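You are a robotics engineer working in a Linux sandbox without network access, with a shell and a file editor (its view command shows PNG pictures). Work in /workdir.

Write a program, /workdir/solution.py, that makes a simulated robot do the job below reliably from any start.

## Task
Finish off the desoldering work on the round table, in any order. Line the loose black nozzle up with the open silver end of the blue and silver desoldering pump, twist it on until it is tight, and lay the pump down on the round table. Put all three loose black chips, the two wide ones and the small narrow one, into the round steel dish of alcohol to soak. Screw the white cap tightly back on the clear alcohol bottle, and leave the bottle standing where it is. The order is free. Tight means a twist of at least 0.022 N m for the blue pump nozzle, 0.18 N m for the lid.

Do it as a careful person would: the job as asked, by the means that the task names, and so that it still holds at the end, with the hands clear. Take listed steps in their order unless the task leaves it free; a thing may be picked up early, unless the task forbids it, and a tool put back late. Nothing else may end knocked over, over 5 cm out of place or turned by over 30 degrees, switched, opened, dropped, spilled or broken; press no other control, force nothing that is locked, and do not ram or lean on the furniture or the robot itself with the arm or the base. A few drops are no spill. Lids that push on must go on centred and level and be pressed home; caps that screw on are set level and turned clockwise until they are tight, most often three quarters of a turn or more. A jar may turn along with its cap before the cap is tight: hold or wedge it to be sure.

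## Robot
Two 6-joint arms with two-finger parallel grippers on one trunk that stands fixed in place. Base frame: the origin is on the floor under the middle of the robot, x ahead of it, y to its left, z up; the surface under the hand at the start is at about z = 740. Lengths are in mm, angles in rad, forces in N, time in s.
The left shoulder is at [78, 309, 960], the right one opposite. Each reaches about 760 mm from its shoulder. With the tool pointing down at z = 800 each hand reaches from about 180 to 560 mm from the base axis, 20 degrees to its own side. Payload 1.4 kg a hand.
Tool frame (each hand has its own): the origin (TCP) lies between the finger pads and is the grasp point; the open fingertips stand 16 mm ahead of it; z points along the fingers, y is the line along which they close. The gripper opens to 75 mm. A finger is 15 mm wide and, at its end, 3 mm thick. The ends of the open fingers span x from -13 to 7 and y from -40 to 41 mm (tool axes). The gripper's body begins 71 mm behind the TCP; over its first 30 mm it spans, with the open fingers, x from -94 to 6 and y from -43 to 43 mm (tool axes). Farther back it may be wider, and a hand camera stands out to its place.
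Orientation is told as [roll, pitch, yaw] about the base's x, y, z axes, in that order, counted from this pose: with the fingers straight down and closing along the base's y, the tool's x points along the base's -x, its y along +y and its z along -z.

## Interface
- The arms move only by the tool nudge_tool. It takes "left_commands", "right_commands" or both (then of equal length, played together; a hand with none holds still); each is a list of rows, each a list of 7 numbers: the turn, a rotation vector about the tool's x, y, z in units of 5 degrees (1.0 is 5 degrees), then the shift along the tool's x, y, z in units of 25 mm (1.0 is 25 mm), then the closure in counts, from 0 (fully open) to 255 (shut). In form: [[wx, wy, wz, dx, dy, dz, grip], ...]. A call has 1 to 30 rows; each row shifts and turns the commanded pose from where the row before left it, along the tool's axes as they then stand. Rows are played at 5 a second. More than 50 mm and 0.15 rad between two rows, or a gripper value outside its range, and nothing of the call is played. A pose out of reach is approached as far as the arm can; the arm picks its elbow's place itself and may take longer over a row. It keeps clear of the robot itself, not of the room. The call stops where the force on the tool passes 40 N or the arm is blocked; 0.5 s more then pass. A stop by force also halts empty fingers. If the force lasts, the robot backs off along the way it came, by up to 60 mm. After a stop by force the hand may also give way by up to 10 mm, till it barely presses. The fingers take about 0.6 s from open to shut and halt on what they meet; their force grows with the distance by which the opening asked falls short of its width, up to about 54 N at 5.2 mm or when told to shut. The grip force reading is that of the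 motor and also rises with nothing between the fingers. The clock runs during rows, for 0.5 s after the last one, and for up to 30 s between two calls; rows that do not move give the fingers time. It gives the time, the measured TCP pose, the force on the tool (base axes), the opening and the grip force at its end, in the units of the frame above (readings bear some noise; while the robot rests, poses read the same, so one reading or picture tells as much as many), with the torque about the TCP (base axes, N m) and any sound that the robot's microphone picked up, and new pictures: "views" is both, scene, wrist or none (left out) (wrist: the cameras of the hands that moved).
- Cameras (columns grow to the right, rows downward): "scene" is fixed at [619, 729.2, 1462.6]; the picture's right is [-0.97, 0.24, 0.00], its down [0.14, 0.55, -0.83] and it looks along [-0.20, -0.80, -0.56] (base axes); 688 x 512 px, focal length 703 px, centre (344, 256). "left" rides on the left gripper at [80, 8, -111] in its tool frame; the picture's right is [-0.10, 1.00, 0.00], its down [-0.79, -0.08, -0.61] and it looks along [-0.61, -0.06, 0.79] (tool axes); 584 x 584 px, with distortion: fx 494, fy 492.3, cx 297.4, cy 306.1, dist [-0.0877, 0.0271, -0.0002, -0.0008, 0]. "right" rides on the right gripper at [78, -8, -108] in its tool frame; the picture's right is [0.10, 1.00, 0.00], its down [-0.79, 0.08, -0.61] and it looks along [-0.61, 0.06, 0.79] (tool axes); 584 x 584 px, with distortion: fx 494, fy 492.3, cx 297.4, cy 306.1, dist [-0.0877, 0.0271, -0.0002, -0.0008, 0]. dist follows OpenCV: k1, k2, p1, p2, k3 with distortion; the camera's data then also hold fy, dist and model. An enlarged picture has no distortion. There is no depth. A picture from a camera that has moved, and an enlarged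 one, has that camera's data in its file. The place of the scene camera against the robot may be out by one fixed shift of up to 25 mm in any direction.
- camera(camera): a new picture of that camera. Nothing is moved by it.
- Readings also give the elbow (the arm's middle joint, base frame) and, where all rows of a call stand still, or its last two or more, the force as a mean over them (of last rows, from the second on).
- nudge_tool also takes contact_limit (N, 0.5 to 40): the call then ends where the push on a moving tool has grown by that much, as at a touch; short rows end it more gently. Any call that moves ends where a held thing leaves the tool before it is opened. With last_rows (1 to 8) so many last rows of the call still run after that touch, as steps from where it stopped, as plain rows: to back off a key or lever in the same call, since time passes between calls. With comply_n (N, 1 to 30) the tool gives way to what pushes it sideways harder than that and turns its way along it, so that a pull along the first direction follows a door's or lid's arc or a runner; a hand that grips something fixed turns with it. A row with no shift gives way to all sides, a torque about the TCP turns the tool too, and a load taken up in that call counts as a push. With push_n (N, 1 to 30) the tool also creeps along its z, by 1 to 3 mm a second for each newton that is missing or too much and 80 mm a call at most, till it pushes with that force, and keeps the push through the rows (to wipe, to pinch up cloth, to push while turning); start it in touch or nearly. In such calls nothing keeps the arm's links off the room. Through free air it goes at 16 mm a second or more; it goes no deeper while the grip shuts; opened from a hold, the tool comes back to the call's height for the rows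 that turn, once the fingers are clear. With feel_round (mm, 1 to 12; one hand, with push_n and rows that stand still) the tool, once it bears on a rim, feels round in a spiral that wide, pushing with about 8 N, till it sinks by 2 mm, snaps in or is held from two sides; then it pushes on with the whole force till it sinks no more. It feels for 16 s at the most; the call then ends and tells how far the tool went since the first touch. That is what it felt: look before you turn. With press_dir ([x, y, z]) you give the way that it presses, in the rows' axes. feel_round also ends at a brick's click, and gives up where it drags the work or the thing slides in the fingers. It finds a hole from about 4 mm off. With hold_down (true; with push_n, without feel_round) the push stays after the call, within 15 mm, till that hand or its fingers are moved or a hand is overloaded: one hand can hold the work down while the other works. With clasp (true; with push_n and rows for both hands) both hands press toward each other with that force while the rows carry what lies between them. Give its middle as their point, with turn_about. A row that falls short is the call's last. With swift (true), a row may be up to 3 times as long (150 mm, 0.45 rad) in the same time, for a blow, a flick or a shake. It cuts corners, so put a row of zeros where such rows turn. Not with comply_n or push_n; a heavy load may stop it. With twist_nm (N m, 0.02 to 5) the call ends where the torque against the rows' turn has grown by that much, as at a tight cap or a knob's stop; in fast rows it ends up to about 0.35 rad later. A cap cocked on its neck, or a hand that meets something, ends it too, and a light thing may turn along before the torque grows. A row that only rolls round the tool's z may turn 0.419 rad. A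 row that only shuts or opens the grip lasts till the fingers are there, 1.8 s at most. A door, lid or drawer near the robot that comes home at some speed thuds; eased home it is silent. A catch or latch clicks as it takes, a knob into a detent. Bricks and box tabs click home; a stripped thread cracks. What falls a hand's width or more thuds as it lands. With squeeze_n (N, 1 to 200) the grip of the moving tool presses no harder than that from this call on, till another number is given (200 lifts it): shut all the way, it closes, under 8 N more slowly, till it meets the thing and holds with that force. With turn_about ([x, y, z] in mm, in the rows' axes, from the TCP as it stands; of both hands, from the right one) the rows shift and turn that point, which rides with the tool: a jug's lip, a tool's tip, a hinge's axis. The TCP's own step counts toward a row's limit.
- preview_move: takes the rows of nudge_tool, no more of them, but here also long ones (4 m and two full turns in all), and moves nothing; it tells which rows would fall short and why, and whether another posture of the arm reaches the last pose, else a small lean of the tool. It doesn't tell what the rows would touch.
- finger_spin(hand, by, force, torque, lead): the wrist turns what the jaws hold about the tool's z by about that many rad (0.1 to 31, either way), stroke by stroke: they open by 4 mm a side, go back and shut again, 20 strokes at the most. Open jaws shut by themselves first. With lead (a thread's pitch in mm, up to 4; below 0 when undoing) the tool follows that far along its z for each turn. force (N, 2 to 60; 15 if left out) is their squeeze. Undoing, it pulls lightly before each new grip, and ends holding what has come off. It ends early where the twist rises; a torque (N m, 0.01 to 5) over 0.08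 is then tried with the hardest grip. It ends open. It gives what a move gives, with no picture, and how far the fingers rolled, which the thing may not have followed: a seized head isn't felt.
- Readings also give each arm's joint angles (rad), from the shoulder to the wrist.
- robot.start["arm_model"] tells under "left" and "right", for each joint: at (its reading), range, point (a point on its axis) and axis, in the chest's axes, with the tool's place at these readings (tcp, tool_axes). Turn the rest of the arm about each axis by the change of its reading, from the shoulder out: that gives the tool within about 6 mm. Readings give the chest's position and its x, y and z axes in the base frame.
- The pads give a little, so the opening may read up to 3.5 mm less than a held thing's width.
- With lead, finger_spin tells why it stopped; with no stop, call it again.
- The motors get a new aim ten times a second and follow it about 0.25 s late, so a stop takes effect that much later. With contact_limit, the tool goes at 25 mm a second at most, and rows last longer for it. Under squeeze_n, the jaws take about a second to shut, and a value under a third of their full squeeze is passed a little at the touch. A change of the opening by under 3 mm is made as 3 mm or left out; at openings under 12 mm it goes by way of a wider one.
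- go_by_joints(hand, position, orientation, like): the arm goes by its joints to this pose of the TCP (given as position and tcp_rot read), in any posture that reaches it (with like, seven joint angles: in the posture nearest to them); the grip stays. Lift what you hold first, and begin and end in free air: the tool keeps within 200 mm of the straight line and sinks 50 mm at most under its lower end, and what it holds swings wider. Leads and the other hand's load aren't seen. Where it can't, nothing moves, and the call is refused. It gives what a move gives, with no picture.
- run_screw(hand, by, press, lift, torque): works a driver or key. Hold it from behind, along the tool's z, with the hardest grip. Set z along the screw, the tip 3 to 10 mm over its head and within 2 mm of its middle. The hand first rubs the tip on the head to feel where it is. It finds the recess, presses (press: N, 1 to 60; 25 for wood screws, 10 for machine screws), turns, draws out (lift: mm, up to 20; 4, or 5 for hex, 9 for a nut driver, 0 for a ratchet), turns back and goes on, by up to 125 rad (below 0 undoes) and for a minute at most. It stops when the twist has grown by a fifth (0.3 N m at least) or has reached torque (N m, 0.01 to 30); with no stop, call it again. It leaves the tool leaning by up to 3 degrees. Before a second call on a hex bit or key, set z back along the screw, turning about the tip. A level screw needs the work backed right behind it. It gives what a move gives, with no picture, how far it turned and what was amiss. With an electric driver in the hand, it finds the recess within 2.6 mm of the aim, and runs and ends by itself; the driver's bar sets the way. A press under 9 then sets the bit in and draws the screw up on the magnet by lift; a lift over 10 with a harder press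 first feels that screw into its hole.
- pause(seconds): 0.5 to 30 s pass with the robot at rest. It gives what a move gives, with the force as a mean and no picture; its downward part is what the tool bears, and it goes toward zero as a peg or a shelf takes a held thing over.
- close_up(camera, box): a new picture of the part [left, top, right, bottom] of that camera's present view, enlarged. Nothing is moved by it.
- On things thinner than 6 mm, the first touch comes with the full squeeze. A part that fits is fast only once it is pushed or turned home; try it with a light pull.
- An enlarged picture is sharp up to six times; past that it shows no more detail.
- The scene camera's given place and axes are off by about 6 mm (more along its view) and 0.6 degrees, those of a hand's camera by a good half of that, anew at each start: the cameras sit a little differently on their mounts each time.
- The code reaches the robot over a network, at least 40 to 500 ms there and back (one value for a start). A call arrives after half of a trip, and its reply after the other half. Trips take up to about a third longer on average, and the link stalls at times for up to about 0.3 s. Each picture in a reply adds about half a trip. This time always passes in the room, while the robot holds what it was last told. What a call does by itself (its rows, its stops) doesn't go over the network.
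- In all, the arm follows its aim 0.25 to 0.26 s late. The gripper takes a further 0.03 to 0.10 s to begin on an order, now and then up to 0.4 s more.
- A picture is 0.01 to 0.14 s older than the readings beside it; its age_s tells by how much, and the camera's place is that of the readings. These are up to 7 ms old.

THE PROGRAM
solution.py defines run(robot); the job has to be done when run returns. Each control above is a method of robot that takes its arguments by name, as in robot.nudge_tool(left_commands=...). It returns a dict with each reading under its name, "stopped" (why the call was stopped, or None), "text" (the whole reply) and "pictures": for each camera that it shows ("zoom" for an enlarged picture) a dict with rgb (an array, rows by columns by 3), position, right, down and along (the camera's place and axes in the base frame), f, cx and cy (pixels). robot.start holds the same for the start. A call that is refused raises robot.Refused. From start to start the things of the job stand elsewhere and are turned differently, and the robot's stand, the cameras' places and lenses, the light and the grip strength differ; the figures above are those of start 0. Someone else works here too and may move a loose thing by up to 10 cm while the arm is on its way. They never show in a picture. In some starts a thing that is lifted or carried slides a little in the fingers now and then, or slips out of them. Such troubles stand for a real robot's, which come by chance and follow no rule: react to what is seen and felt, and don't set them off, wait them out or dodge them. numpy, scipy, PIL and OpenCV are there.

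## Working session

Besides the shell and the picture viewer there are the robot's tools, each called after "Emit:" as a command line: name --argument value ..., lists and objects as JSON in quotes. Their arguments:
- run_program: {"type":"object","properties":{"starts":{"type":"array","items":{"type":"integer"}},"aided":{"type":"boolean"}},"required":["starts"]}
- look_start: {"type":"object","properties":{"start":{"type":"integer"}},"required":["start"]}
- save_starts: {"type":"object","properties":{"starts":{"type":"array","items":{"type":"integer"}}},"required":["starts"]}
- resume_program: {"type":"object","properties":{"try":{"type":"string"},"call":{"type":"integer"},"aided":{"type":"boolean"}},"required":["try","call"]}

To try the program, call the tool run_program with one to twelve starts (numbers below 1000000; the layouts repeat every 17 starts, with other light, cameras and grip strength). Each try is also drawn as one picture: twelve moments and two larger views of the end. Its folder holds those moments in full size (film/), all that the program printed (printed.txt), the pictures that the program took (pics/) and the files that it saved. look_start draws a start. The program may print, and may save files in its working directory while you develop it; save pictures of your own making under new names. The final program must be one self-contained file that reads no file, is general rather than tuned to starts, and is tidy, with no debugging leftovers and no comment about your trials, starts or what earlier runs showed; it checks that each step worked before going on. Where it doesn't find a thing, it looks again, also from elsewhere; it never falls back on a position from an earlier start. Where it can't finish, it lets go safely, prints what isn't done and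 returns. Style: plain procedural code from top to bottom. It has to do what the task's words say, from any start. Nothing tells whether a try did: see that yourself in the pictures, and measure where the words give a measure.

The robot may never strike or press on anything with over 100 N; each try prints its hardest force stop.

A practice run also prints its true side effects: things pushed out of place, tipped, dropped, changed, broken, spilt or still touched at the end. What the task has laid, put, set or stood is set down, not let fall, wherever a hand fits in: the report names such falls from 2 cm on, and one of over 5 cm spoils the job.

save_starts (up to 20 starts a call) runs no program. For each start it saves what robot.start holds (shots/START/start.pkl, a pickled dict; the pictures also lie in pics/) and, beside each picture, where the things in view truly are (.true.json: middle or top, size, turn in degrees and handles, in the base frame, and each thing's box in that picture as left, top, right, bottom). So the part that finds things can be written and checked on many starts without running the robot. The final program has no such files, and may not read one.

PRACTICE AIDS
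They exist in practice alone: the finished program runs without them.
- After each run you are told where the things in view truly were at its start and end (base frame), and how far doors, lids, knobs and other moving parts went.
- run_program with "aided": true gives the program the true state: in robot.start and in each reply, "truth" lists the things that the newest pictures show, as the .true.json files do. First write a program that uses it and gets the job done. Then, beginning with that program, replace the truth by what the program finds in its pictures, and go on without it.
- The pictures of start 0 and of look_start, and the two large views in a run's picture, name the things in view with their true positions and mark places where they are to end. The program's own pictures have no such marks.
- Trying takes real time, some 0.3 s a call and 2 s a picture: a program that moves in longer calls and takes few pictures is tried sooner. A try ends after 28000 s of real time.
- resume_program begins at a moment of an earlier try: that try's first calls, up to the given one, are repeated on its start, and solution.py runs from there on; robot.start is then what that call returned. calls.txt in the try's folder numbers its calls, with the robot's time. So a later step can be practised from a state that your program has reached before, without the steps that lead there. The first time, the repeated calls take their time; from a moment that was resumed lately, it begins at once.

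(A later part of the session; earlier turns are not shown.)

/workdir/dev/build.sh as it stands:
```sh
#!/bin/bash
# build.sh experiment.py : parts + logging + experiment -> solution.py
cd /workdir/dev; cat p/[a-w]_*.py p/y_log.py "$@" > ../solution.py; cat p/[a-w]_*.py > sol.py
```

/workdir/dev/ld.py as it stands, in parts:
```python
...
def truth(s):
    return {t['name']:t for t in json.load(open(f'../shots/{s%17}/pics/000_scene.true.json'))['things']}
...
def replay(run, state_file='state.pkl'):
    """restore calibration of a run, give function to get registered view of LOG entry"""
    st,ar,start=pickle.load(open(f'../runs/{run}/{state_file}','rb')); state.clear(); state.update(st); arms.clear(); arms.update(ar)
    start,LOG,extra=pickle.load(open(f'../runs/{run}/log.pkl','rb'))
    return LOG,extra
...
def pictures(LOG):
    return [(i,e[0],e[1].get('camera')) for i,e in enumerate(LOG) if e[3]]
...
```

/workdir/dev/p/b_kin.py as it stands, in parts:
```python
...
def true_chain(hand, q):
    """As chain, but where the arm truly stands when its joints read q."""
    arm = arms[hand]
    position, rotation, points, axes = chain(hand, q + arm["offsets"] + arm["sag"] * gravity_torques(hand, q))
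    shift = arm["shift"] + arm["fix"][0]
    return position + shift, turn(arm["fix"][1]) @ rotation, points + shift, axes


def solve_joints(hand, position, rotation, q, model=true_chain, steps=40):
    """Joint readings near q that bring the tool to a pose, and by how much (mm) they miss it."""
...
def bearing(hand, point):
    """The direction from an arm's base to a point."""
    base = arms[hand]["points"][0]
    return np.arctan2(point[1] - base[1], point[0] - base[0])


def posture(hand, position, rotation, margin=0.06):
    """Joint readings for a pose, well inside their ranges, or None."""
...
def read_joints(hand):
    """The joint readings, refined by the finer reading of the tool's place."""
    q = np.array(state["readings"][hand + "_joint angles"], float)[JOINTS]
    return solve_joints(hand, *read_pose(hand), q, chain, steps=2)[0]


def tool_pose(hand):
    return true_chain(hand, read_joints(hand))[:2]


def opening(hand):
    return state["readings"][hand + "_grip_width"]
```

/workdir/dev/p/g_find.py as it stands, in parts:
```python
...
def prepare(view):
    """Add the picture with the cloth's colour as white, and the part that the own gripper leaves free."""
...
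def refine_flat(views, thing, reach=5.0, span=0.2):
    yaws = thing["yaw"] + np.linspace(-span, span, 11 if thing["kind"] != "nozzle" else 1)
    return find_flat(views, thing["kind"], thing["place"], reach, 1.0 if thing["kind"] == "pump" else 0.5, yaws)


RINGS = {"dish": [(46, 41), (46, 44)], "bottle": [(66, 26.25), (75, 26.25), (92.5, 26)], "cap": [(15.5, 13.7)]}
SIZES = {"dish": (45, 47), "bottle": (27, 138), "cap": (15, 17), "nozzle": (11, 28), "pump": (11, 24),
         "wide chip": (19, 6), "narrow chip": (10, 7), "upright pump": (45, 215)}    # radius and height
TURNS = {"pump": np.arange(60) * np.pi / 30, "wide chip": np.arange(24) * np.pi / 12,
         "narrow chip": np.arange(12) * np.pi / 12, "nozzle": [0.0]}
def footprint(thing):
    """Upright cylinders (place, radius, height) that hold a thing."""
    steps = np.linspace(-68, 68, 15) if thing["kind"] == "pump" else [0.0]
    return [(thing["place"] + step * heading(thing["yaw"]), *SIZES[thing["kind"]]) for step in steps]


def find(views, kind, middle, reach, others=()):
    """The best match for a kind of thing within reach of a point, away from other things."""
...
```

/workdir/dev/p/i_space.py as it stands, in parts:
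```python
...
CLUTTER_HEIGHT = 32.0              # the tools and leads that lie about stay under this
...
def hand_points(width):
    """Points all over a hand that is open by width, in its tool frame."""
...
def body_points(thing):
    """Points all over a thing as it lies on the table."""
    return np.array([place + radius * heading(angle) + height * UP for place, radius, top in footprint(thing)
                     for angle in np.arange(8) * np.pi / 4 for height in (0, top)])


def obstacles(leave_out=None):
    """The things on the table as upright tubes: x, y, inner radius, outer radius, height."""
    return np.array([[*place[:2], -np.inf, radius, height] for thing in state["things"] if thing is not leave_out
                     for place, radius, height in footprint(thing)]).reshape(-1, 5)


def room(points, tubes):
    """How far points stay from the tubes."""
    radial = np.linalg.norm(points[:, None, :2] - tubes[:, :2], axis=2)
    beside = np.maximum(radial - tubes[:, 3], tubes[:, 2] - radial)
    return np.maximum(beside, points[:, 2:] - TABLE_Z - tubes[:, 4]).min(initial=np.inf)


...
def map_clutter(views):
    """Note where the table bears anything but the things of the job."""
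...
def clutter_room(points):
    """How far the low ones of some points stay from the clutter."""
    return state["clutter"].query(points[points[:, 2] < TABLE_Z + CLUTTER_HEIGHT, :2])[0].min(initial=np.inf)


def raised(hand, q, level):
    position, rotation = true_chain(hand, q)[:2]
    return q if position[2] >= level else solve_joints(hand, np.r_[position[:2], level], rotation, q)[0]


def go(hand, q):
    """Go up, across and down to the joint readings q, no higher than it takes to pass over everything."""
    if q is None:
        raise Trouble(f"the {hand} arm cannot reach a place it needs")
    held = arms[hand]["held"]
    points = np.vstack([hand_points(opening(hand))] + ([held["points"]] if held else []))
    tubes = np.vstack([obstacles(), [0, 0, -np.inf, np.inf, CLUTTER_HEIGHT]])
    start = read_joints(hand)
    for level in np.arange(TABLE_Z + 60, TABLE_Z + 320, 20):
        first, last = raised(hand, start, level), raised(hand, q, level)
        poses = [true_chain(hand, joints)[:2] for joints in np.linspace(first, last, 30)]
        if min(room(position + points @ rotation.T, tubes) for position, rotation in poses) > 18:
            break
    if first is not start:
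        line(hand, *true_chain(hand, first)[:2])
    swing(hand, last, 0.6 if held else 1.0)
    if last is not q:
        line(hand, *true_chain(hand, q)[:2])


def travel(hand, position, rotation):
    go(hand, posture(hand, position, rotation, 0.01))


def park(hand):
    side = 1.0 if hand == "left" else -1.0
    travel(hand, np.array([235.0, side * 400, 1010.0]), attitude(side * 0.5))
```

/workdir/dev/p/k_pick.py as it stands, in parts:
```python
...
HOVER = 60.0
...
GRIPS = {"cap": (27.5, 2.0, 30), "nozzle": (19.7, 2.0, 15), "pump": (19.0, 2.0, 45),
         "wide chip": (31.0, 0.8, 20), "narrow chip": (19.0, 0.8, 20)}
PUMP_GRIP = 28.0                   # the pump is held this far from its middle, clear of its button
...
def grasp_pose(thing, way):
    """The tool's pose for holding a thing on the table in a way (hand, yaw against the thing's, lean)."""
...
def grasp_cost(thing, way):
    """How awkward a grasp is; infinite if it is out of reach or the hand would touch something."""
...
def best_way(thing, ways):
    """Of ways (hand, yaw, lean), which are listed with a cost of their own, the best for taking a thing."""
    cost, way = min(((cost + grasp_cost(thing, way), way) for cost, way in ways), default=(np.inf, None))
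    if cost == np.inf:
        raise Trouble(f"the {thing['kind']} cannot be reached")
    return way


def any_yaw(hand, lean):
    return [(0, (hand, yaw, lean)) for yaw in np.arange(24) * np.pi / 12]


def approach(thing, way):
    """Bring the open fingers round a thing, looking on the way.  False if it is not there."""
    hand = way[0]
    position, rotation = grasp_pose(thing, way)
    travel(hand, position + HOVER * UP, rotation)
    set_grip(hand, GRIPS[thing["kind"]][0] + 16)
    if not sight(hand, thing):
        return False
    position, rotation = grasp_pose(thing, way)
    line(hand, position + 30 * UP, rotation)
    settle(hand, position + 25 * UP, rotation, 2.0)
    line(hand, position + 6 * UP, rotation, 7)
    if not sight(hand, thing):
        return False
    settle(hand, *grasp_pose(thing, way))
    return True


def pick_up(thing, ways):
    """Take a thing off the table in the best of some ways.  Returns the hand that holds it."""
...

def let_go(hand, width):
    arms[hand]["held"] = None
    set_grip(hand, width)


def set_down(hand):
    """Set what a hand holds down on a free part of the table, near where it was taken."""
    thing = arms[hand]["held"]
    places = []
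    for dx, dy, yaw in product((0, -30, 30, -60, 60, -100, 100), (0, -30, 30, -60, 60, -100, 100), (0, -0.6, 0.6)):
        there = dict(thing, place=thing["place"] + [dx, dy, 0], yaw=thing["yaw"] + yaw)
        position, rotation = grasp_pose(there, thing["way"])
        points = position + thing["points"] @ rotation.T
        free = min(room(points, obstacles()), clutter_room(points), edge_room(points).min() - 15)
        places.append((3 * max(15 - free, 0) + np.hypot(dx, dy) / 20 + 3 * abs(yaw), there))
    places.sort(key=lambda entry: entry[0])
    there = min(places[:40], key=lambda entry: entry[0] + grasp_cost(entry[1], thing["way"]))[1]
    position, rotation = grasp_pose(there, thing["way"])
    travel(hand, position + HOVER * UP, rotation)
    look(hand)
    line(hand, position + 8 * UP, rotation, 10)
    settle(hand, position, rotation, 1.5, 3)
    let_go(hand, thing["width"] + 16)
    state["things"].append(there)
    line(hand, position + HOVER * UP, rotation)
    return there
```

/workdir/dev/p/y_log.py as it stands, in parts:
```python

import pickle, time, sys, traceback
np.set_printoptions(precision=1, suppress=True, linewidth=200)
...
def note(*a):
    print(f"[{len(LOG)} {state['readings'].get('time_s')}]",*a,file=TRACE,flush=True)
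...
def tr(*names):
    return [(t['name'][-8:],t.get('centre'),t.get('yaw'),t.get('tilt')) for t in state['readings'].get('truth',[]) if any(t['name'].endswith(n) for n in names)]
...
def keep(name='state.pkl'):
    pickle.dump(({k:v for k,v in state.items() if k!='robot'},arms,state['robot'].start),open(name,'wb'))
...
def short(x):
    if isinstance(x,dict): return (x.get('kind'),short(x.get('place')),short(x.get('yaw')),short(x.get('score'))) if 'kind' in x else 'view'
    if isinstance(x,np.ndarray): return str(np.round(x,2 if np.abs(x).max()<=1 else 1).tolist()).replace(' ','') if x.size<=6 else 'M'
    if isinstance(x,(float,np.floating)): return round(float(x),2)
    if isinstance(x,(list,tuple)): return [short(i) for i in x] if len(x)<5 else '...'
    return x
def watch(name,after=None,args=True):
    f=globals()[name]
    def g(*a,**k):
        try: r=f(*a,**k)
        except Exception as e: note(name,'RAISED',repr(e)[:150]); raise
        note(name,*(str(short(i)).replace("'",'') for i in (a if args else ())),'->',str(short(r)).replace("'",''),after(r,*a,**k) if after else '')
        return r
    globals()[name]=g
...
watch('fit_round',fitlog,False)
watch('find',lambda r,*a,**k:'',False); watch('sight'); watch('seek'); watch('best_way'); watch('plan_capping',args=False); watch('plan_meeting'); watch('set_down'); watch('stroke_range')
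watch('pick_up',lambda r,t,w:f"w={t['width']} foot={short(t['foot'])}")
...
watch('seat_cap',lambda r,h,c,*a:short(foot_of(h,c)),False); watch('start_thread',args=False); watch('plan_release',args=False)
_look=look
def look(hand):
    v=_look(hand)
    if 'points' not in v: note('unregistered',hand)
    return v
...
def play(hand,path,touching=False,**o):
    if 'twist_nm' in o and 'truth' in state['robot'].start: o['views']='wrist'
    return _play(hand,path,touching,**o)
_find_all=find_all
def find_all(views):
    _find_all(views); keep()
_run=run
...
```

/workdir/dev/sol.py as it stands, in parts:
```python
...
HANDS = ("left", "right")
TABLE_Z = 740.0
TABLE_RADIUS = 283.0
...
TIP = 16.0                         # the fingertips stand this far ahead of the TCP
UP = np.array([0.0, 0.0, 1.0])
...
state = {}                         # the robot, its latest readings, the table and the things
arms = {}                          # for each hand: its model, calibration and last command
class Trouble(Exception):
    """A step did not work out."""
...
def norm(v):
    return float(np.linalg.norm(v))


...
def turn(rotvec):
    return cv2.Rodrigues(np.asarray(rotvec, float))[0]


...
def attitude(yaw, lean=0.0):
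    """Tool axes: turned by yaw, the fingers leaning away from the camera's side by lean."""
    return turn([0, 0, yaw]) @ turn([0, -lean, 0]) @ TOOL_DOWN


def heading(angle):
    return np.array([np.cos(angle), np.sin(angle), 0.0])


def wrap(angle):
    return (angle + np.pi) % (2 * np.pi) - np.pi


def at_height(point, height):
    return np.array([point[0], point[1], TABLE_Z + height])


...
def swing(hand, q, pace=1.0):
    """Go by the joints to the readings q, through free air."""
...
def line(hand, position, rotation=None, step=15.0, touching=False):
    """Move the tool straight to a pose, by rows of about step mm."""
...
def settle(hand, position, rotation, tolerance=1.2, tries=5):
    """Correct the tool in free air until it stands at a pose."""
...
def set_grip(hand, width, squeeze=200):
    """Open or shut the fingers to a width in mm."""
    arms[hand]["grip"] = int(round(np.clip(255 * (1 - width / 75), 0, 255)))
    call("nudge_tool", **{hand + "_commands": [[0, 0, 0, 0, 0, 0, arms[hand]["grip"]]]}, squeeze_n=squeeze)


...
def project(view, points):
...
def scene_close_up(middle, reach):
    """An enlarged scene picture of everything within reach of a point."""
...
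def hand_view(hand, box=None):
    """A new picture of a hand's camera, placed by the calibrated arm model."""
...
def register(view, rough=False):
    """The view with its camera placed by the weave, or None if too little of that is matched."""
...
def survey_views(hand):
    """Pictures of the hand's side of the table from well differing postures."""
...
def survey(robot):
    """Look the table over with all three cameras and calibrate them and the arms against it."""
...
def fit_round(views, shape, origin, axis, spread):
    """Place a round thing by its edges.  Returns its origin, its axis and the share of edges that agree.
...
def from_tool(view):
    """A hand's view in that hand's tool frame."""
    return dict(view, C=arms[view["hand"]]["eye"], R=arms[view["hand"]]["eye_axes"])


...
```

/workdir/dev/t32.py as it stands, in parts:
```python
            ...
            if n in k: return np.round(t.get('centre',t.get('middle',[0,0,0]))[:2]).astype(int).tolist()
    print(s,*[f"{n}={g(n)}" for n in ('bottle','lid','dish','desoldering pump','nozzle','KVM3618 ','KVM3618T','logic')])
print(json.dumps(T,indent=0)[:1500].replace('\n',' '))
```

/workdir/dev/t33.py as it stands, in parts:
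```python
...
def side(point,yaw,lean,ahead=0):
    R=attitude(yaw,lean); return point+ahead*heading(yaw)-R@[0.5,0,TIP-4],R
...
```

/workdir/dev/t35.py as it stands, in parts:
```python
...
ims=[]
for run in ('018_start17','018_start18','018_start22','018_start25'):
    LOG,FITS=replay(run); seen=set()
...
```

View /workdir/dev/v.png

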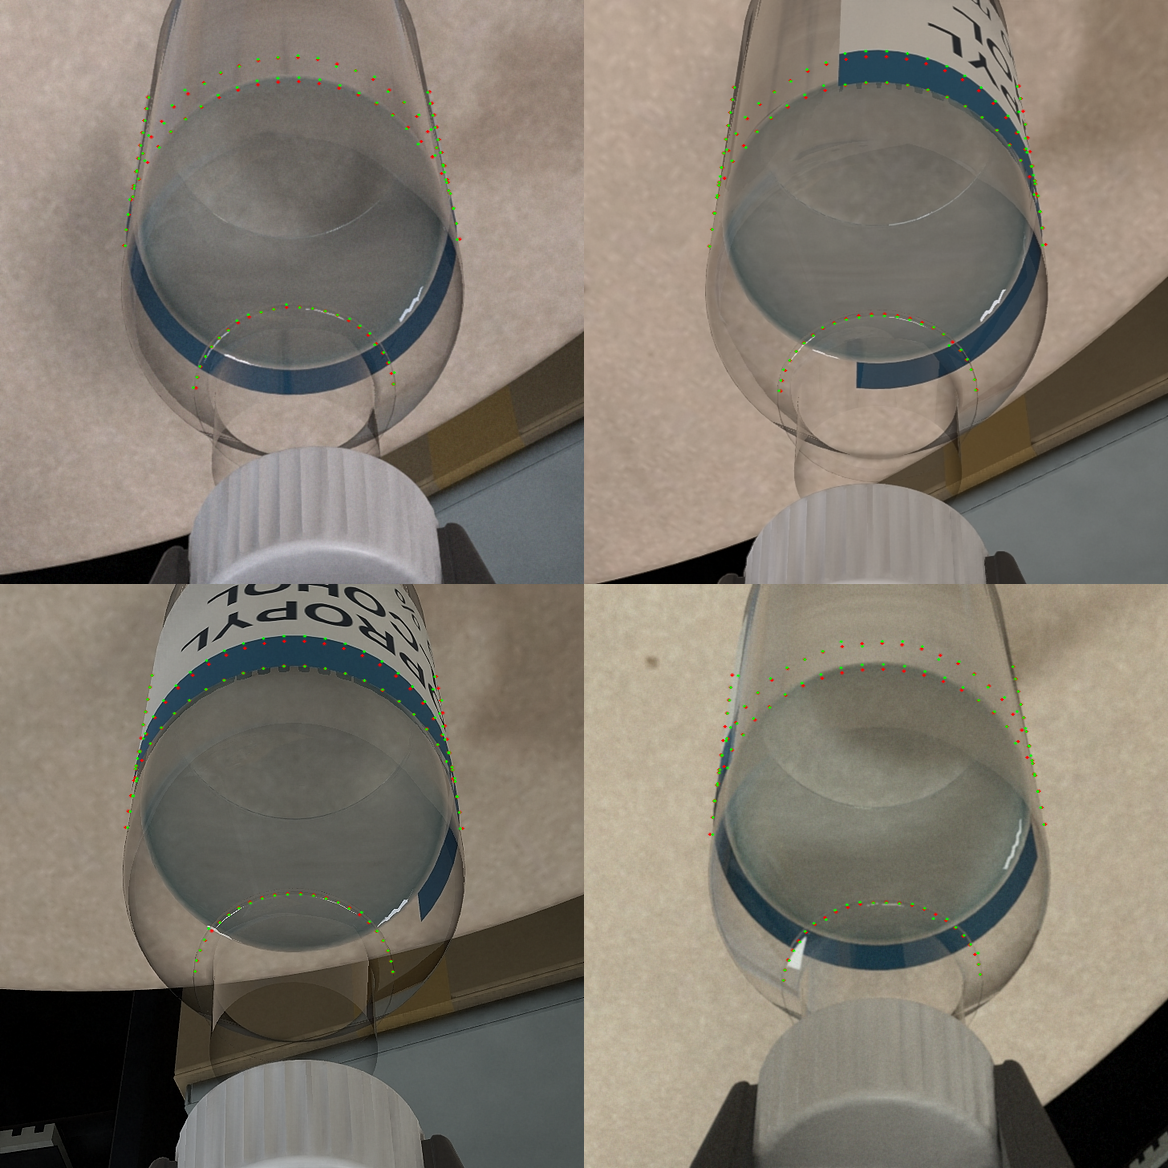

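```bash
cd /workdir/dev; python3 - <<'E'
s=open('p/i_space.py').read()
a=s.index('def go(hand, q):'); b=s.index('def travel(')
s=s[:a]+'''def hand_and_load(hand):
    """Points all over a hand and what it holds, in its tool frame."""
    held = arms[hand]["held"]
    return np.vstack([hand_points(opening(hand))] + ([held["points"]] if held else []))


def go(hand, q):
    """Go up, across and down to the joint readings q, no higher than it takes to pass over everything."""
    if q is None:
        raise Trouble(f"the {hand} arm cannot reach a place it needs")
    position, rotation = tool_pose(other_than(hand))
    other_hand = [[x, y, -np.inf, 8, z - TABLE_Z] for x, y, z in position + hand_and_load(other_than(hand))[::3] @ rotation.T]
    tubes = np.vstack([obstacles(), other_hand, [0, 0, -np.inf, np.inf, CLUTTER_HEIGHT]])
    points, start, options = hand_and_load(hand), read_joints(hand), []
    for level in np.arange(TABLE_Z + 60, TABLE_Z + 320, 20):
        first, last = raised(hand, start, level), raised(hand, q, level)
        poses = [true_chain(hand, joints)[:2] for joints in np.linspace(first, last, 30)]
        free = min(room(position + points @ rotation.T, tubes) for position, rotation in poses)
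        options.append((free - level / 100, first, last))
        if free > 18:
            break
    _, first, last = max(options, key=lambda option: option[0])
    if first is not start:
        line(hand, *true_chain(hand, first)[:2])
    swing(hand, last, 0.6 if arms[hand]["held"] else 1.0)
    if last is not q:
        line(hand, *true_chain(hand, q)[:2])


'''+s[b:]
open('p/i_space.py','w').write(s)

s=open('p/b_kin.py').read()
s=s.replace('''def opening(hand):''','''def other_than(hand):
    return HANDS[hand == "left"]


def opening(hand):''')
open('p/b_kin.py','w').write(s)

s=open('p/g_find.py').read()
s=s.replace('''    yaws = thing["yaw"] + np.linspace(-span, span, 11 if thing["kind"] != "nozzle" else 1)
''','''    yaws = thing["yaw"] + (np.linspace(-span, span, 11) if len(TURNS[thing["kind"]]) > 1 else np.zeros(1))
''')
s=s.replace('''"narrow chip": (10, 7), "upright pump": (45, 215)}''','''"narrow chip": (10, 7)}''')
s=s.replace('''    steps = np.linspace(-68, 68, 15) if thing["kind"] == "pump" else [0.0]
''','''    steps = np.arange(-68 if "nozzle" in state["loose"] else -94, 72, 8.5) if thing["kind"] == "pump" else [0.0]
''')
open('p/g_find.py','w').write(s)
E
cat > p/j_look.py <<'E'
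# ---------------------------------------------------------------- keeping track of the things

KINDS = ["dish", "bottle", "cap", "pump", "nozzle", "wide chip", "wide chip", "narrow chip"]

# How well a thing must match when it is sought in several pictures.
FOUND = {"dish": 0.45, "bottle": 0.33, "cap": 0.6, "pump": 0.54, "nozzle": 0.7, "wide chip": 0.55, "narrow chip": 0.75}

# How well it must match in one picture from close by, and within how many mm of its place.
STILL_THERE = {"dish": (0.35, 8), "bottle": (0.25, 8), "cap": (0.65, 5), "pump": (0.3, 8), "nozzle": (0.65, 5),
               "wide chip": (0.35, 4), "narrow chip": (0.55, 4)}

# The edges of the round things, as fit_round takes them, from the middle of the foot or the mouth.
SHAPES = {
    "cap": [("far", 13.6, 15.5), ("near", 14.0, 0.0)],
    "bottle": [("whole", 25.0, 69), ("sides", 26.25, 30, 85), ("near", 13.7, 116)],
    "cap on bottle": [("sides", 13.8, 2, 14), ("near", 13.8, 0), ("near", 13.6, 15.5)],
    "nozzle": [("near", 9.84, 0), ("far", 9.96, 4.67), ("whole", 1.99, 26.3), ("whole", 0.9, 26.3),
               ("sides", 3.18, 13, 21), ("near", 3.2, 10.5)],
    "mouth": [("whole", 9.25, 0), ("sides", 9.5, -15, -40), ("near", 9.9, -10.35)],
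}


def find_all(views, kinds):
    """Find things of some kinds on the table."""
    state["things"] = []
    for kind in kinds:
        thing = find(views, kind, state["table"], TABLE_RADIUS + 10, state["things"])
        if thing["score"] >= FOUND[kind]:
            state["things"].append(thing)
    map_clutter(views)


def look_over_table():
    """New pictures of the whole table, by both hands and the scene camera."""
    views = []
    for hand in HANDS:
        views += [register(view) or view for view in survey_views(hand)]
        park(hand)
    views += [scene_close_up(state["table"] + [-110, dy, 0], 210) for dy in (-130, 130)]
    return [prepare(view) for view in views]


def thing_of(kind):
    for thing in state["things"]:
        if thing["kind"] == kind:
            return thing
    raise Trouble(f"the {kind} was not found")


def zoom_on(view, point, reach):
    """An enlarged part of a hand's view that was just taken."""
    half = reach * view["K"][0, 0] / norm(point - view["C"])
    centre = np.clip(project(view, point), half, len(view["rgb"]) - half)
    zoom = prepare(dict(hand_view(view["hand"], [*(centre - half), *(centre + half)]), C=view["C"], R=view["R"]))
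    return dict(zoom, free=np.ones_like(zoom["free"]))


def sight(hand, thing):
    """Make sure from close by that a thing is still in its place.  Returns the hand's view."""
    kind, place, view = thing["kind"], thing["place"], prepare(look(hand))
    if kind in ("cap", "nozzle"):
        place, _, score = fit_round([zoom_on(view, place + 10 * UP, 30)], SHAPES[kind], place, UP, np.array([2, 2, 0.01, 0.01]))
    else:
        seen = find([view], kind, place, 12) if kind in RINGS else refine_flat([view], thing, 12)
        place, score = seen["place"], seen["score"]
    least, slack = STILL_THERE[kind]
    if score < least or norm(place - thing["place"]) > slack:
        raise Trouble(f"the {kind} is not where it was")
    if kind in RINGS or kind == "nozzle":
        thing["place"] = place
    return view


E
python3 - <<'E'
s=open('p/k_pick.py').read()
a=s.index('def approach(thing, way):'); b=s.index('def let_go(')
s=s[:a]+'''def pick_up(thing, way):
    """Take a thing off the table, looking on the way."""
    hand, _, lean = way
    width, _, squeeze = GRIPS[thing["kind"]]
    position, rotation = grasp_pose(thing, way)
    travel(hand, position + HOVER * UP, rotation)
    set_grip(hand, width + 16)
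    sight(hand, thing)
    position, rotation = grasp_pose(thing, way)
    line(hand, position + 30 * UP, rotation)
    settle(hand, position + 28 * UP, rotation, 2.5)
    line(hand, position + 7 * UP, rotation, 7)
    sight(hand, thing)
    position, rotation = grasp_pose(thing, way)
    settle(hand, position + 3 * UP, rotation)
    line(hand, position, rotation, 2, touching=True)
    set_grip(hand, 0, squeeze)
    if abs(opening(hand) - width + 0.7) > 2.5:
        raise Trouble(f"the fingers missed the {thing['kind']}")
    position, rotation = tool_pose(hand)
    position = position + rotation[:, 1] * (rotation[:, 1] @ (grasp_pose(thing, way)[0] - position))
    thing.update(way=way, lean=lean, width=opening(hand), points=(body_points(thing) - position) @ rotation,
                 foot=(thing["place"] - position) @ rotation, axis=UP @ rotation)
    state["things"] = [other for other in state["things"] if other is not thing]
    arms[hand]["held"] = thing
    line(hand, position + 20 * UP, rotation, 5)


'''+s[b:]
s=s.replace('''    line(hand, position + 8 * UP, rotation, 10)
    settle(hand, position, rotation, 1.5, 3)
''','''    line(hand, position + 10 * UP, rotation, 10)
    settle(hand, position + 6 * UP, rotation, 2.0, 2)
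    line(hand, position - UP, rotation, 2, touching=True)
''').replace('''    line(hand, position + HOVER * UP, rotation)
    return there
''','''    line(hand, position + HOVER * UP, rotation)
''')
open('p/k_pick.py','w').write(s)
E
cat > p/l_screw.py <<'E'
# ---------------------------------------------------------------- screwing things on

def hold_of(lean, foot):
    """How an upright thing sits in a hand that leans by so much and has it at a point of its tool frame."""
    return dict(lean=lean, foot=np.array(foot, float), axis=UP @ attitude(0, lean))


def aligned(hold, yaw, point, axis=UP):
    """The tool's pose, at about a yaw, that has the foot of a held thing at a point and along an axis."""
    rotation = attitude(yaw, hold["lean"])
    rotation = turn(np.cross(rotation @ hold["axis"], axis)) @ rotation
    return point - rotation @ hold["foot"], rotation


def yaws_round(hand, point):
    return bearing(hand, point) + np.linspace(2.8, -2.8, 43)


def reached(hand, hold, point, yaws, lifts=(0, 25)):
    """For each of some yaws, whether a hand can have a held thing at a point and over it."""
    return np.array([all(posture(hand, *aligned(hold, yaw, point + lift * UP)) is not None for lift in lifts) for yaw in yaws])


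def longest_stroke(yaws, allowed):
    """The first and the last of the longest unbroken run of allowed yaws."""
    best = run = []
    for yaw, good in zip(yaws, allowed):
        run = run + [yaw] if good else []
        best = max(best, run, key=len)
    return (best[0], best[-1]) if best else (0.0, 0.0)


def stroke_range(hand, point, lean):
    """The highest and the lowest yaw between which a hand can turn with its fingertips at a point."""
    yaws = yaws_round(hand, point)
    return longest_stroke(yaws, reached(hand, hold_of(lean, [0, 0, TIP]), point, yaws))


def foot_of(hand, hold):
    position, rotation = tool_pose(hand)
    return position + rotation @ hold["foot"]


def yaw_of(hand):
    """The tool's present yaw, as the angle within half a turn of its bearing."""
    position, rotation = tool_pose(hand)
    towards = bearing(hand, position)
    return towards + wrap(np.arctan2(-rotation[0, 1], rotation[1, 1]) - towards)


def measure_hold(hand, view, thing, height_spread):
    """Find how a round thing sits between the fingers."""
    zoom = from_tool(zoom_on(view, foot_of(hand, thing) + 10 * UP, 30))
    foot, axis, agree = fit_round([zoom], SHAPES[thing["kind"]], thing["foot"], thing["axis"], np.array([3.0, 0.7, height_spread, 0.05]))
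    if agree < 0.6:
        raise Trouble(f"the {thing['kind']} sits askew in the {hand} hand")
    thing.update(foot=foot, axis=axis)


def twist(hand, hold, point, axis, yaw, torque=None):
    """Turn the tool to a yaw about an axis through a point.  True if it met the given torque on the way."""
    q, path, now = read_joints(hand), [], yaw_of(hand)
    for share in np.linspace(now, yaw, int(abs(yaw - now) / 0.12) + 2)[1:]:
        q = solve_joints(hand, *aligned(hold, share, point, axis), q)[0]
        path.append(q)
    return play(hand, path, touching=True, twist_nm=torque) if torque else play(hand, path)


E
cat > p/m_cap.py <<'E'
# ---------------------------------------------------------------- the cap

RIM = 132.5                        # heights on the bottle: its rim, and the foot of the cap on the thread
SEAT = 122.0
BOTTLE_WIDTH = 52.5
BOTTLE_HOLD = hold_of(-1.0, [0.5, 0, 10])    # from the side, with the camera above the hand
BOTTLE_HOLD_HEIGHT = 76.0
CAP_TWIST = 0.26


def plan_capping(bottle, cap):
    """The hand, its lean and its range of yaw for putting the cap on."""
    hands = sorted(HANDS, key=lambda hand: norm(bottle["place"] - arms[hand]["points"][0]))
    for least, lean, hand in product((2.0, 1.0), (0.19, 0.3, 0.4, 0.5), hands):
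        first, last = stroke_range(hand, at_height(bottle["place"], SEAT + 5), lean)
        if first - last >= least and any(grasp_cost(cap, way) < np.inf for _, way in any_yaw(hand, lean)):
            return hand, lean, first, last
    raise Trouble("no hand reaches both the cap and the bottle")


def sight_neck(hand, cap, bottle, height_spread):
    """Measure the bottle's place and the cap's place in the hand from one view."""
    view = sight(hand, bottle)
    zoom = zoom_on(view, at_height(bottle["place"], 90), 45)
    bottle["place"] = fit_round([zoom], SHAPES["bottle"], bottle["place"], UP, np.array([1, 1, 0.01, 0.003]))[0]
    measure_hold(hand, view, cap, height_spread)


def seat_cap(hand, cap, bottle, yaw):
    """Set the cap level on the neck, so that it sinks down to the thread."""
    travel(hand, *aligned(cap, yaw, at_height(bottle["place"], RIM + 25)))
    sight_neck(hand, cap, bottle, 1.0)
    for attempt in range(24):
        if attempt % 4 == 0:
            line(hand, *aligned(cap, yaw, at_height(bottle["place"], RIM + 7)), 5)
            sight_neck(hand, cap, bottle, 0.5)
        neck = at_height(bottle["place"], RIM) + 0.3 * (attempt // 4) * heading(2.4 * attempt)
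        settle(hand, *aligned(cap, yaw, neck + 3 * UP), 0.8, 6)
        line(hand, *aligned(cap, yaw, neck - 6 * UP), 2, touching=True)
        if foot_of(hand, cap)[2] < neck[2] - 3.5:
            line(hand, *aligned(cap, yaw, at_height(neck, SEAT - 3)), 2, touching=True)
            if foot_of(hand, cap)[2] < TABLE_Z + SEAT + 3:
                return
        line(hand, *aligned(cap, yaw, neck + 6 * UP), 3)
    raise Trouble("the cap does not sink onto the bottle's neck")


def put_cap_on():
    """Take the cap, set it on the bottle and give it its first turn."""
    bottle, cap = thing_of("bottle"), thing_of("cap")
    hand, lean, first, last = plan_capping(bottle, cap)
    pick_up(cap, best_way(cap, any_yaw(hand, lean)))
    seat_cap(hand, cap, bottle, first)
    arms[hand]["held"] = None
    state["loose"].remove("cap")
    twist(hand, cap, at_height(bottle["place"], SEAT - 5), UP, max(last, first - 3.3), CAP_TWIST)
    line(hand, *aligned(cap, yaw_of(hand), at_height(bottle["place"], SEAT - 1)), 2, touching=True)
    let_go(hand, 50)
    line(hand, tool_pose(hand)[0] + 40 * UP)


def plan_tightening(bottle):
    """One hand's yaw for holding the bottle, and the other's hold and strokes for turning the cap from the side."""
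    holder, turner = sorted(HANDS, key=lambda hand: norm(bottle["place"] - arms[hand]["points"][0]))
    body, neck, tubes = at_height(bottle["place"], BOTTLE_HOLD_HEIGHT), at_height(bottle["place"], SEAT), obstacles(bottle)

    def points_at(hold, yaw, point, width):
        position, rotation = aligned(hold, yaw, point)
        return position + hand_points(width) @ rotation.T

    yaws = yaws_round(holder, body)
    holds = [(yaw, points_at(BOTTLE_HOLD, yaw, body, 75)) for yaw in yaws[reached(holder, BOTTLE_HOLD, body, yaws, (0, 70))]]
    options, yaws = [], yaws_round(turner, neck)
    for lean in (0.8, 1.0, 1.15, 1.3):
        wrench = hold_of(lean, (2 * heading(0) - 11 * UP) @ attitude(0, lean))
        hands = [points_at(wrench, yaw, neck, 55) for yaw in yaws]
        allowed = reached(turner, wrench, neck, yaws, (0, 40)) & [room(points, tubes) > 12 for points in hands]
        for hold_yaw, holding in holds:
            if min(room(holding, tubes), clutter_room(holding)) > 8:
                tree = cKDTree(holding)
                first, last = longest_stroke(yaws, [good and tree.query(points)[0].min() > 22 for good, points in zip(allowed, hands)])
                cost = -min(first - last, 1.3) + 0.5 * abs(lean - 1.1) + 0.1 * abs(wrap(hold_yaw - (first + last) / 2))
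                options.append((cost, hold_yaw, wrench, first, max(last, first - 1.4)))
    if not options or min(option[0] for option in options) > -0.2:
        raise Trouble("there is no room for both hands at the bottle")
    return holder, *min(options, key=lambda option: option[0])[1:]


def hold_bottle(hand, bottle, yaw):
    """Take the standing bottle by its body."""
    position, rotation = aligned(BOTTLE_HOLD, yaw, at_height(bottle["place"], BOTTLE_HOLD_HEIGHT))
    travel(hand, position - 65 * rotation[:, 2], rotation)
    sight(hand, bottle)
    position, rotation = aligned(BOTTLE_HOLD, yaw, at_height(bottle["place"], BOTTLE_HOLD_HEIGHT))
    settle(hand, position - 55 * rotation[:, 2], rotation, 2.0, 3)
    line(hand, position, rotation, 8)
    look(hand)
    settle(hand, position, rotation)
    set_grip(hand, 0, 30)
    if abs(opening(hand) - BOTTLE_WIDTH + 1) > 3:
        raise Trouble("the fingers missed the bottle")


def find_cap_on_bottle(hand, foot, spread):
    """The foot of the cap on the bottle, seen from the side."""
    zoom = zoom_on(hand_view(hand), foot + 8 * UP, 24 + 3 * spread)
    foot, _, agree = fit_round([zoom], SHAPES["cap on bottle"], foot, UP, np.array([spread, spread, spread, 0.02]))
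    if agree < 0.5:
        raise Trouble("the cap was not seen on the bottle")
    return foot


def tighten_cap():
    """Hold the bottle with one hand and turn the cap with the other until it is tight."""
    bottle = thing_of("bottle")
    holder, hold_yaw, wrench, first, last = plan_tightening(bottle)
    turner = other_than(holder)
    hold_bottle(holder, bottle, hold_yaw)
    foot = at_height(bottle["place"], SEAT)
    travel(turner, *aligned(wrench, first, foot - 50 * heading(first) + 10 * UP))
    set_grip(turner, 55)
    foot = find_cap_on_bottle(turner, foot, 4.0)
    for _ in range(int(9 / (first - last))):
        line(turner, *aligned(wrench, first, foot), 8)
        foot = find_cap_on_bottle(turner, foot, 2.0)
        settle(turner, *aligned(wrench, first, foot))
        set_grip(turner, 0, 38)
        if abs(opening(turner) - GRIPS["cap"][0] + 0.7) > 2.5:
            raise Trouble("the fingers missed the cap on the bottle")
        tight = twist(turner, wrench, foot - UP, UP, last, CAP_TWIST)
        set_grip(turner, 55)
        if tight:
            break
        twist(turner, wrench, foot, UP, first)
    line(turner, tool_pose(turner)[0] - 50 * heading(yaw_of(turner)) + 10 * UP)
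    set_grip(holder, 75)
    position, rotation = tool_pose(holder)
    line(holder, position - 65 * rotation[:, 2], rotation, 8)
    if not tight:
        raise Trouble("the cap did not get tight")


E
cat > p/p_run.py <<'E'
# ---------------------------------------------------------------- the whole job

def clear_hands():
    """Let go safely of whatever is held and take both hands away."""
    for hand in sorted(HANDS, key=lambda hand: -tool_pose(hand)[0][2]):
        if arms[hand]["held"]:
            set_down(hand)
        elif arms[hand]["grip"]:
            set_grip(hand, opening(hand) + 15)
        park(hand)
        set_grip(hand, 75)


def run(robot):
    pass


E
python3 - <<'E'
s=open('p/y_log.py').read()
a=s.index("watch('find',"); b=s.index("_look=look")
s=s[:a]+'''watch('find',lambda r,*a,**k:'',False); watch('refine_flat',lambda r,v,t,*a,**k:f"d={short(r['place']-t['place'])} dyaw={r['yaw']-t['yaw']:.2f}" if len(v)==1 else 'SKIP',False); watch('best_way'); watch('plan_capping',args=False); watch('plan_meeting'); watch('set_down'); watch('stroke_range')
watch('pick_up',lambda r,t,w:f"w={t['width']} foot={short(t['foot'])}")
watch('twist',lambda r,h,*a,**k:f"{short(list(a[3:]))} F={state['readings'][h+'_force']} Mz={state['readings'][h+'_moment'][2]} off={short(foot_of(h,a[0])-a[1])} yaw={yaw_of(h):.2f} {tr('nozzle','g pump') if a[0].get('kind')=='nozzle' else tr('lid','bottle')}" if len(a)>4 else 'SKIP',False)
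watch('seat_cap',lambda r,h,c,b,*a:short(foot_of(h,c)-b['place']),False); watch('start_thread',args=False); watch('plan_release',args=False)
watch('plan_tightening',lambda r,b:short([r[0],r[1],r[2]['lean'],r[3:]]),False)
'''+s[b:]
s=s.replace('''        note(name,*(str(short(i)).replace("'",'') for i in (a if args else ())),'->',str(short(r)).replace("'",''),after(r,*a,**k) if after else '')''','''        more=after(r,*a,**k) if after else ''
        if more!='SKIP': note(name,*(str(short(i)).replace("'",'') for i in (a if args else ())),'->',str(short(r)).replace("'",''),more)''')
s=s.replace('''def find_all(views):
    _find_all(views); keep()''','''def find_all(views,kinds):
    _find_all(views,kinds)
    if not os.path.exists('state.pkl'): keep()''').replace('import pickle, time, sys','import os, pickle, time, sys')
open('p/y_log.py','w').write(s)
E
./build.sh; cat > t36.py <<'E'
from ld import *
LOG,F=replay('018_start17'); state['loose']=list(KINDS); state['clutter']=cKDTree([[0,0]])
names={'dish':'dish','bottle':'bottle','lid':'cap','desoldering pump':'pump','nozzle':'nozzle','KVM':'wide chip','logic':'narrow chip'}
for s in (0,8,13,14,15):
    state['things']=[dict(kind=v,place=at_height(t['centre'],0),yaw=np.radians(t['yaw']+(90 if v=='pump' else 0))) for k,t in truth(s).items() for n,v in names.items() if n in k]
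    t0=time.time(); b=thing_of('bottle'); c=plan_capping(b,thing_of('cap')); r=plan_tightening(b); print(s,c[:2],np.round(c[2:],2),r[0],np.round([r[1],r[2]['lean'],*r[3:]],2),round(time.time()-t0,1), posture('left',*aligned(BOTTLE_HOLD,r[1],at_height(b['place'],76))), posture('right',*aligned(r[2],r[3],at_height(b['place'],122))))
E
python3 t36.py
```

```text
0 ('left', 0.19) [ 1.55 -2.32] left [1.28 1.15 2.07 0.67] 1.7 [-0.    1.01  1.49  1.11  0.61  1.04] [ 0.64  1.09  0.84  0.95  0.41 -1.23]
8 ('left', 0.19) [ 0.68 -1.45] left [1.48 1.3  1.81 0.48] 2.5 [0.   1.12 1.22 0.97 0.56 1.39] [ 0.52  1.15  0.88  0.37  0.35 -0.74]
13 ('left', 0.19) [ 1.95 -1.92] left [1.68 1.3  1.46 0.66] 2.7 [-0.36  1.1   1.28  1.18  0.6   1.09] [ 0.81  1.35  0.6  -0.03  0.91 -0.16]
14 ('left', 0.19) [ 1.52 -2.34] left [1.26 1.15 2.18 0.78] 2.2 [-0.05  0.87  1.8   1.03  0.64  0.92] [ 0.74  0.98  1.05  0.88  0.4  -1.25]
15 ('left', 0.19) [ 1.46 -2.41] left [1.19 1.15 2.   0.6 ] 2.0 [0.12 1.08 1.32 1.17 0.6  1.08] [ 0.55  0.94  1.12  0.85  0.4  -1.26]
```

```bash
cd /workdir/dev; cat >> p/y_log.py <<'E'
_line=line
def line(hand,position,rotation=None,step=15.0,touching=False):
    before=tool_pose(hand)[0]
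    _line(hand,position,rotation,step,touching)
    if touching:
        h=arms[hand]['held']; R=tool_pose(hand)[1]
        note('touch',hand,h and h['kind'],'from',short(before-position),'miss',short(tool_pose(hand)[0]-position),'foot',h and short(foot_of(hand,h)),'F',state['readings'][hand+'_force'])
E
cat > x12.py <<'E'

def _run(robot):
    state.update(loose=list(KINDS), soaking=np.zeros((0, 2)))
    find_all(survey(robot),KINDS)
    bottle, cap = thing_of("bottle"), thing_of("cap")
    hand, lean, first, last = plan_capping(bottle, cap)
    for yaw in np.linspace(last+.3,first,4):
        travel(hand,*aligned(hold_of(lean,[0,0,TIP]),yaw,at_height(bottle['place'],RIM+25)))
        zoom=zoom_on(look(hand),at_height(bottle['place'],90),45)
        fit_round([zoom], SHAPES["bottle"], bottle["place"], UP, np.array([1, 1, 0.01, 0.003]))
    try:
        put_cap_on(); note('PUT')
        clear_hands(); keep('state2.pkl'); note('KEPT')
        tighten_cap()
    except Trouble as t: print(t)
    clear_hands()
E
./build.sh x12.py
```

```text
(no output)
```

Emit:
run_program --starts '[17,25,30]' --aided true

```text
start 17: the program ran to its end; ended at 234 s after 137 calls; force stops 0; side effects: none; picture: runs/021_start17/film.png
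truly, at the start (base frame, mm): alcohol bottle middle [421.0, 126.0, 806.0], turned 173.0 degrees; salvaged KVM3618T driver chip middle [370.0, -169.0, 742.0], turned -114.0 degrees; wash dish middle [484.0, -107.0, 763.0], turned 86.0 degrees; salvaged KVM3618 driver chip middle [461.0, -257.0, 742.0], turned -111.0 degrees; logic chip middle [423.0, -49.0, 743.0], turned 88.0 degrees; blue desoldering pump middle [384.0, -14.0, 750.0], turned -52.0 degrees; round table top [530.0, -35.0, 740.0], turned -45.0 degrees; blue pump nozzle middle [332.0, -120.0, 753.0], turned -45.0 degrees; blue pump release button middle [395.0, -6.0, 761.0], slid to -0.0 (shut 0.0, open 2.0); lid middle [290.0, 35.0, 748.0], turned -45.0 degrees; blue pump plunger middle [434.0, 24.0, 753.0], slid to -0.0 (shut 0.0, open 26.0); blue soldering iron middle [624.0, -232.0, 755.0], turned -97.0 degrees; white pocket screwdriver middle [650.0, -110.0, 746.0], turned 174.0 degrees
truly, at the end (base frame, mm): alcohol bottle middle [420.0, 130.0, 806.0], turned 19.0 degrees; salvaged KVM3618T driver chip middle [370.0, -169.0, 742.0], turned -114.0 degrees; wash dish middle [484.0, -107.0, 763.0], turned 86.0 degrees; salvaged KVM3618 driver chip middle [461.0, -257.0, 742.0], turned -111.0 degrees; logic chip middle [423.0, -49.0, 743.0], turned 88.0 degrees; blue desoldering pump middle [384.0, -14.0, 750.0], turned -52.0 degrees; round table top [530.0, -35.0, 740.0], turned -45.0 degrees; lid middle [420.0, 130.0, 869.0], turned 30.0 degrees; blue pump nozzle middle [332.0, -120.0, 753.0], turned -45.0 degrees
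truly, parts that move: blue pump release button slides from 0 (shut) to 2 (open) mm: -0 at the start, -0 to -0 on the way, -0 at the end; blue pump plunger slides from 0 (shut) to 26 (open) mm: -0 at the start, -0 to -0 on the way, -0 at the end

start 25: the program ran to its end; ended at 170 s after 87 calls; force stops 0; side effects: none; picture: runs/021_start25/film.png
truly, at the start (base frame, mm): alcohol bottle middle [512.0, 118.0, 806.0], turned 123.0 degrees; salvaged KVM3618T driver chip middle [529.0, -233.0, 742.0], turned -76.0 degrees; wash dish middle [587.0, -134.0, 763.0], turned -45.0 degrees; salvaged KVM3618 driver chip middle [582.0, -293.0, 742.0], turned 19.0 degrees; logic chip middle [499.0, -122.0, 743.0], turned -137.0 degrees; blue desoldering pump middle [454.0, -14.0, 750.0], turned -52.0 degrees; round table top [601.0, -35.0, 740.0], turned -45.0 degrees; blue pump nozzle middle [403.0, -120.0, 753.0], turned -45.0 degrees; lid middle [361.0, 35.0, 748.0], turned -45.0 degrees; blue pump release button middle [466.0, -5.0, 761.0], slid to -0.0 (shut 0.0, open 2.0); blue pump plunger middle [505.0, 25.0, 753.0], slid to -0.0 (shut 0.0, open 26.0)
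truly, at the end (base frame, mm): alcohol bottle middle [516.0, 118.0, 806.0], turned -12.0 degrees; salvaged KVM3618T driver chip middle [529.0, -233.0, 742.0], turned -76.0 degrees; wash dish middle [587.0, -134.0, 763.0], turned -45.0 degrees; salvaged KVM3618 driver chip middle [582.0, -293.0, 742.0], turned 19.0 degrees; logic chip middle [499.0, -122.0, 743.0], turned -137.0 degrees; blue desoldering pump middle [454.0, -14.0, 750.0], turned -52.0 degrees; round table top [601.0, -35.0, 740.0], turned -45.0 degrees; lid middle [516.0, 118.0, 871.0], turned -97.0 degrees; blue pump nozzle middle [403.0, -120.0, 753.0], turned -45.0 degrees
truly, parts that move: blue pump release button slides from 0 (shut) to 2 (open) mm: -0 at the start, -0 to -0 on the way, -0 at the end; blue pump plunger slides from 0 (shut) to 26 (open) mm: -0 at the start, -0 to -0 on the way, -0 at the end
the left arm cannot reach a place it needs

start 30: the program ran to its end; ended at 277 s after 202 calls; force stops 0; side effects: none; picture: runs/021_start30/film.png
truly, at the start (base frame, mm): alcohol bottle middle [496.0, 276.0, 806.0], turned 62.0 degrees; salvaged KVM3618T driver chip middle [509.0, 40.0, 742.0], turned -158.0 degrees; wash dish middle [552.0, -28.0, 763.0], turned -45.0 degrees; salvaged KVM3618 driver chip middle [502.0, -129.0, 742.0], turned 48.0 degrees; logic chip middle [512.0, -86.0, 743.0], turned -45.0 degrees; blue desoldering pump middle [419.0, 92.0, 750.0], turned -52.0 degrees; round table top [566.0, 71.0, 740.0], turned -45.0 degrees; blue pump nozzle middle [368.0, -14.0, 753.0], turned -45.0 degrees; blue pump release button middle [430.0, 100.0, 761.0], slid to -0.0 (shut 0.0, open 2.0); lid middle [325.0, 141.0, 748.0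], turned -45.0 degrees; blue pump plunger middle [469.0, 130.0, 753.0], slid to -0.0 (shut 0.0, open 26.0); blue soldering iron middle [659.0, -126.0, 755.0], turned -97.0 degrees
truly, at the end (base frame, mm): alcohol bottle middle [504.0, 273.0, 806.0], turned -42.0 degrees; salvaged KVM3618T driver chip middle [509.0, 40.0, 742.0], turned -158.0 degrees; wash dish middle [552.0, -28.0, 763.0], turned -45.0 degrees; salvaged KVM3618 driver chip middle [502.0, -129.0, 742.0], turned 48.0 degrees; logic chip middle [512.0, -86.0, 743.0], turned -45.0 degrees; blue desoldering pump middle [419.0, 92.0, 750.0], turned -52.0 degrees; round table top [566.0, 71.0, 740.0], turned -45.0 degrees; lid middle [504.0, 273.0, 871.0], turned -100.0 degrees; blue pump release button middle [430.0, 100.0, 761.0], slid to -0.0 (shut 0.0, open 2.0); blue pump plunger middle [469.0, 130.0, 753.0], slid to -0.0 (shut 0.0, open 26.0)
truly, parts that move: blue pump release button slides from 0 (shut) to 2 (open) mm: -0 at the start, -0 to -0 on the way, -0 at the end; blue pump plunger slides from 0 (shut) to 26 (open) mm: -0 at the start, -0 to -0 on the way, -0 at the end; green pump plunger slides from 0 (shut) to 26 (open) mm: -0 at the start, -0 to -0 on the way, -0 at the end
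the bottle is not where it was
```

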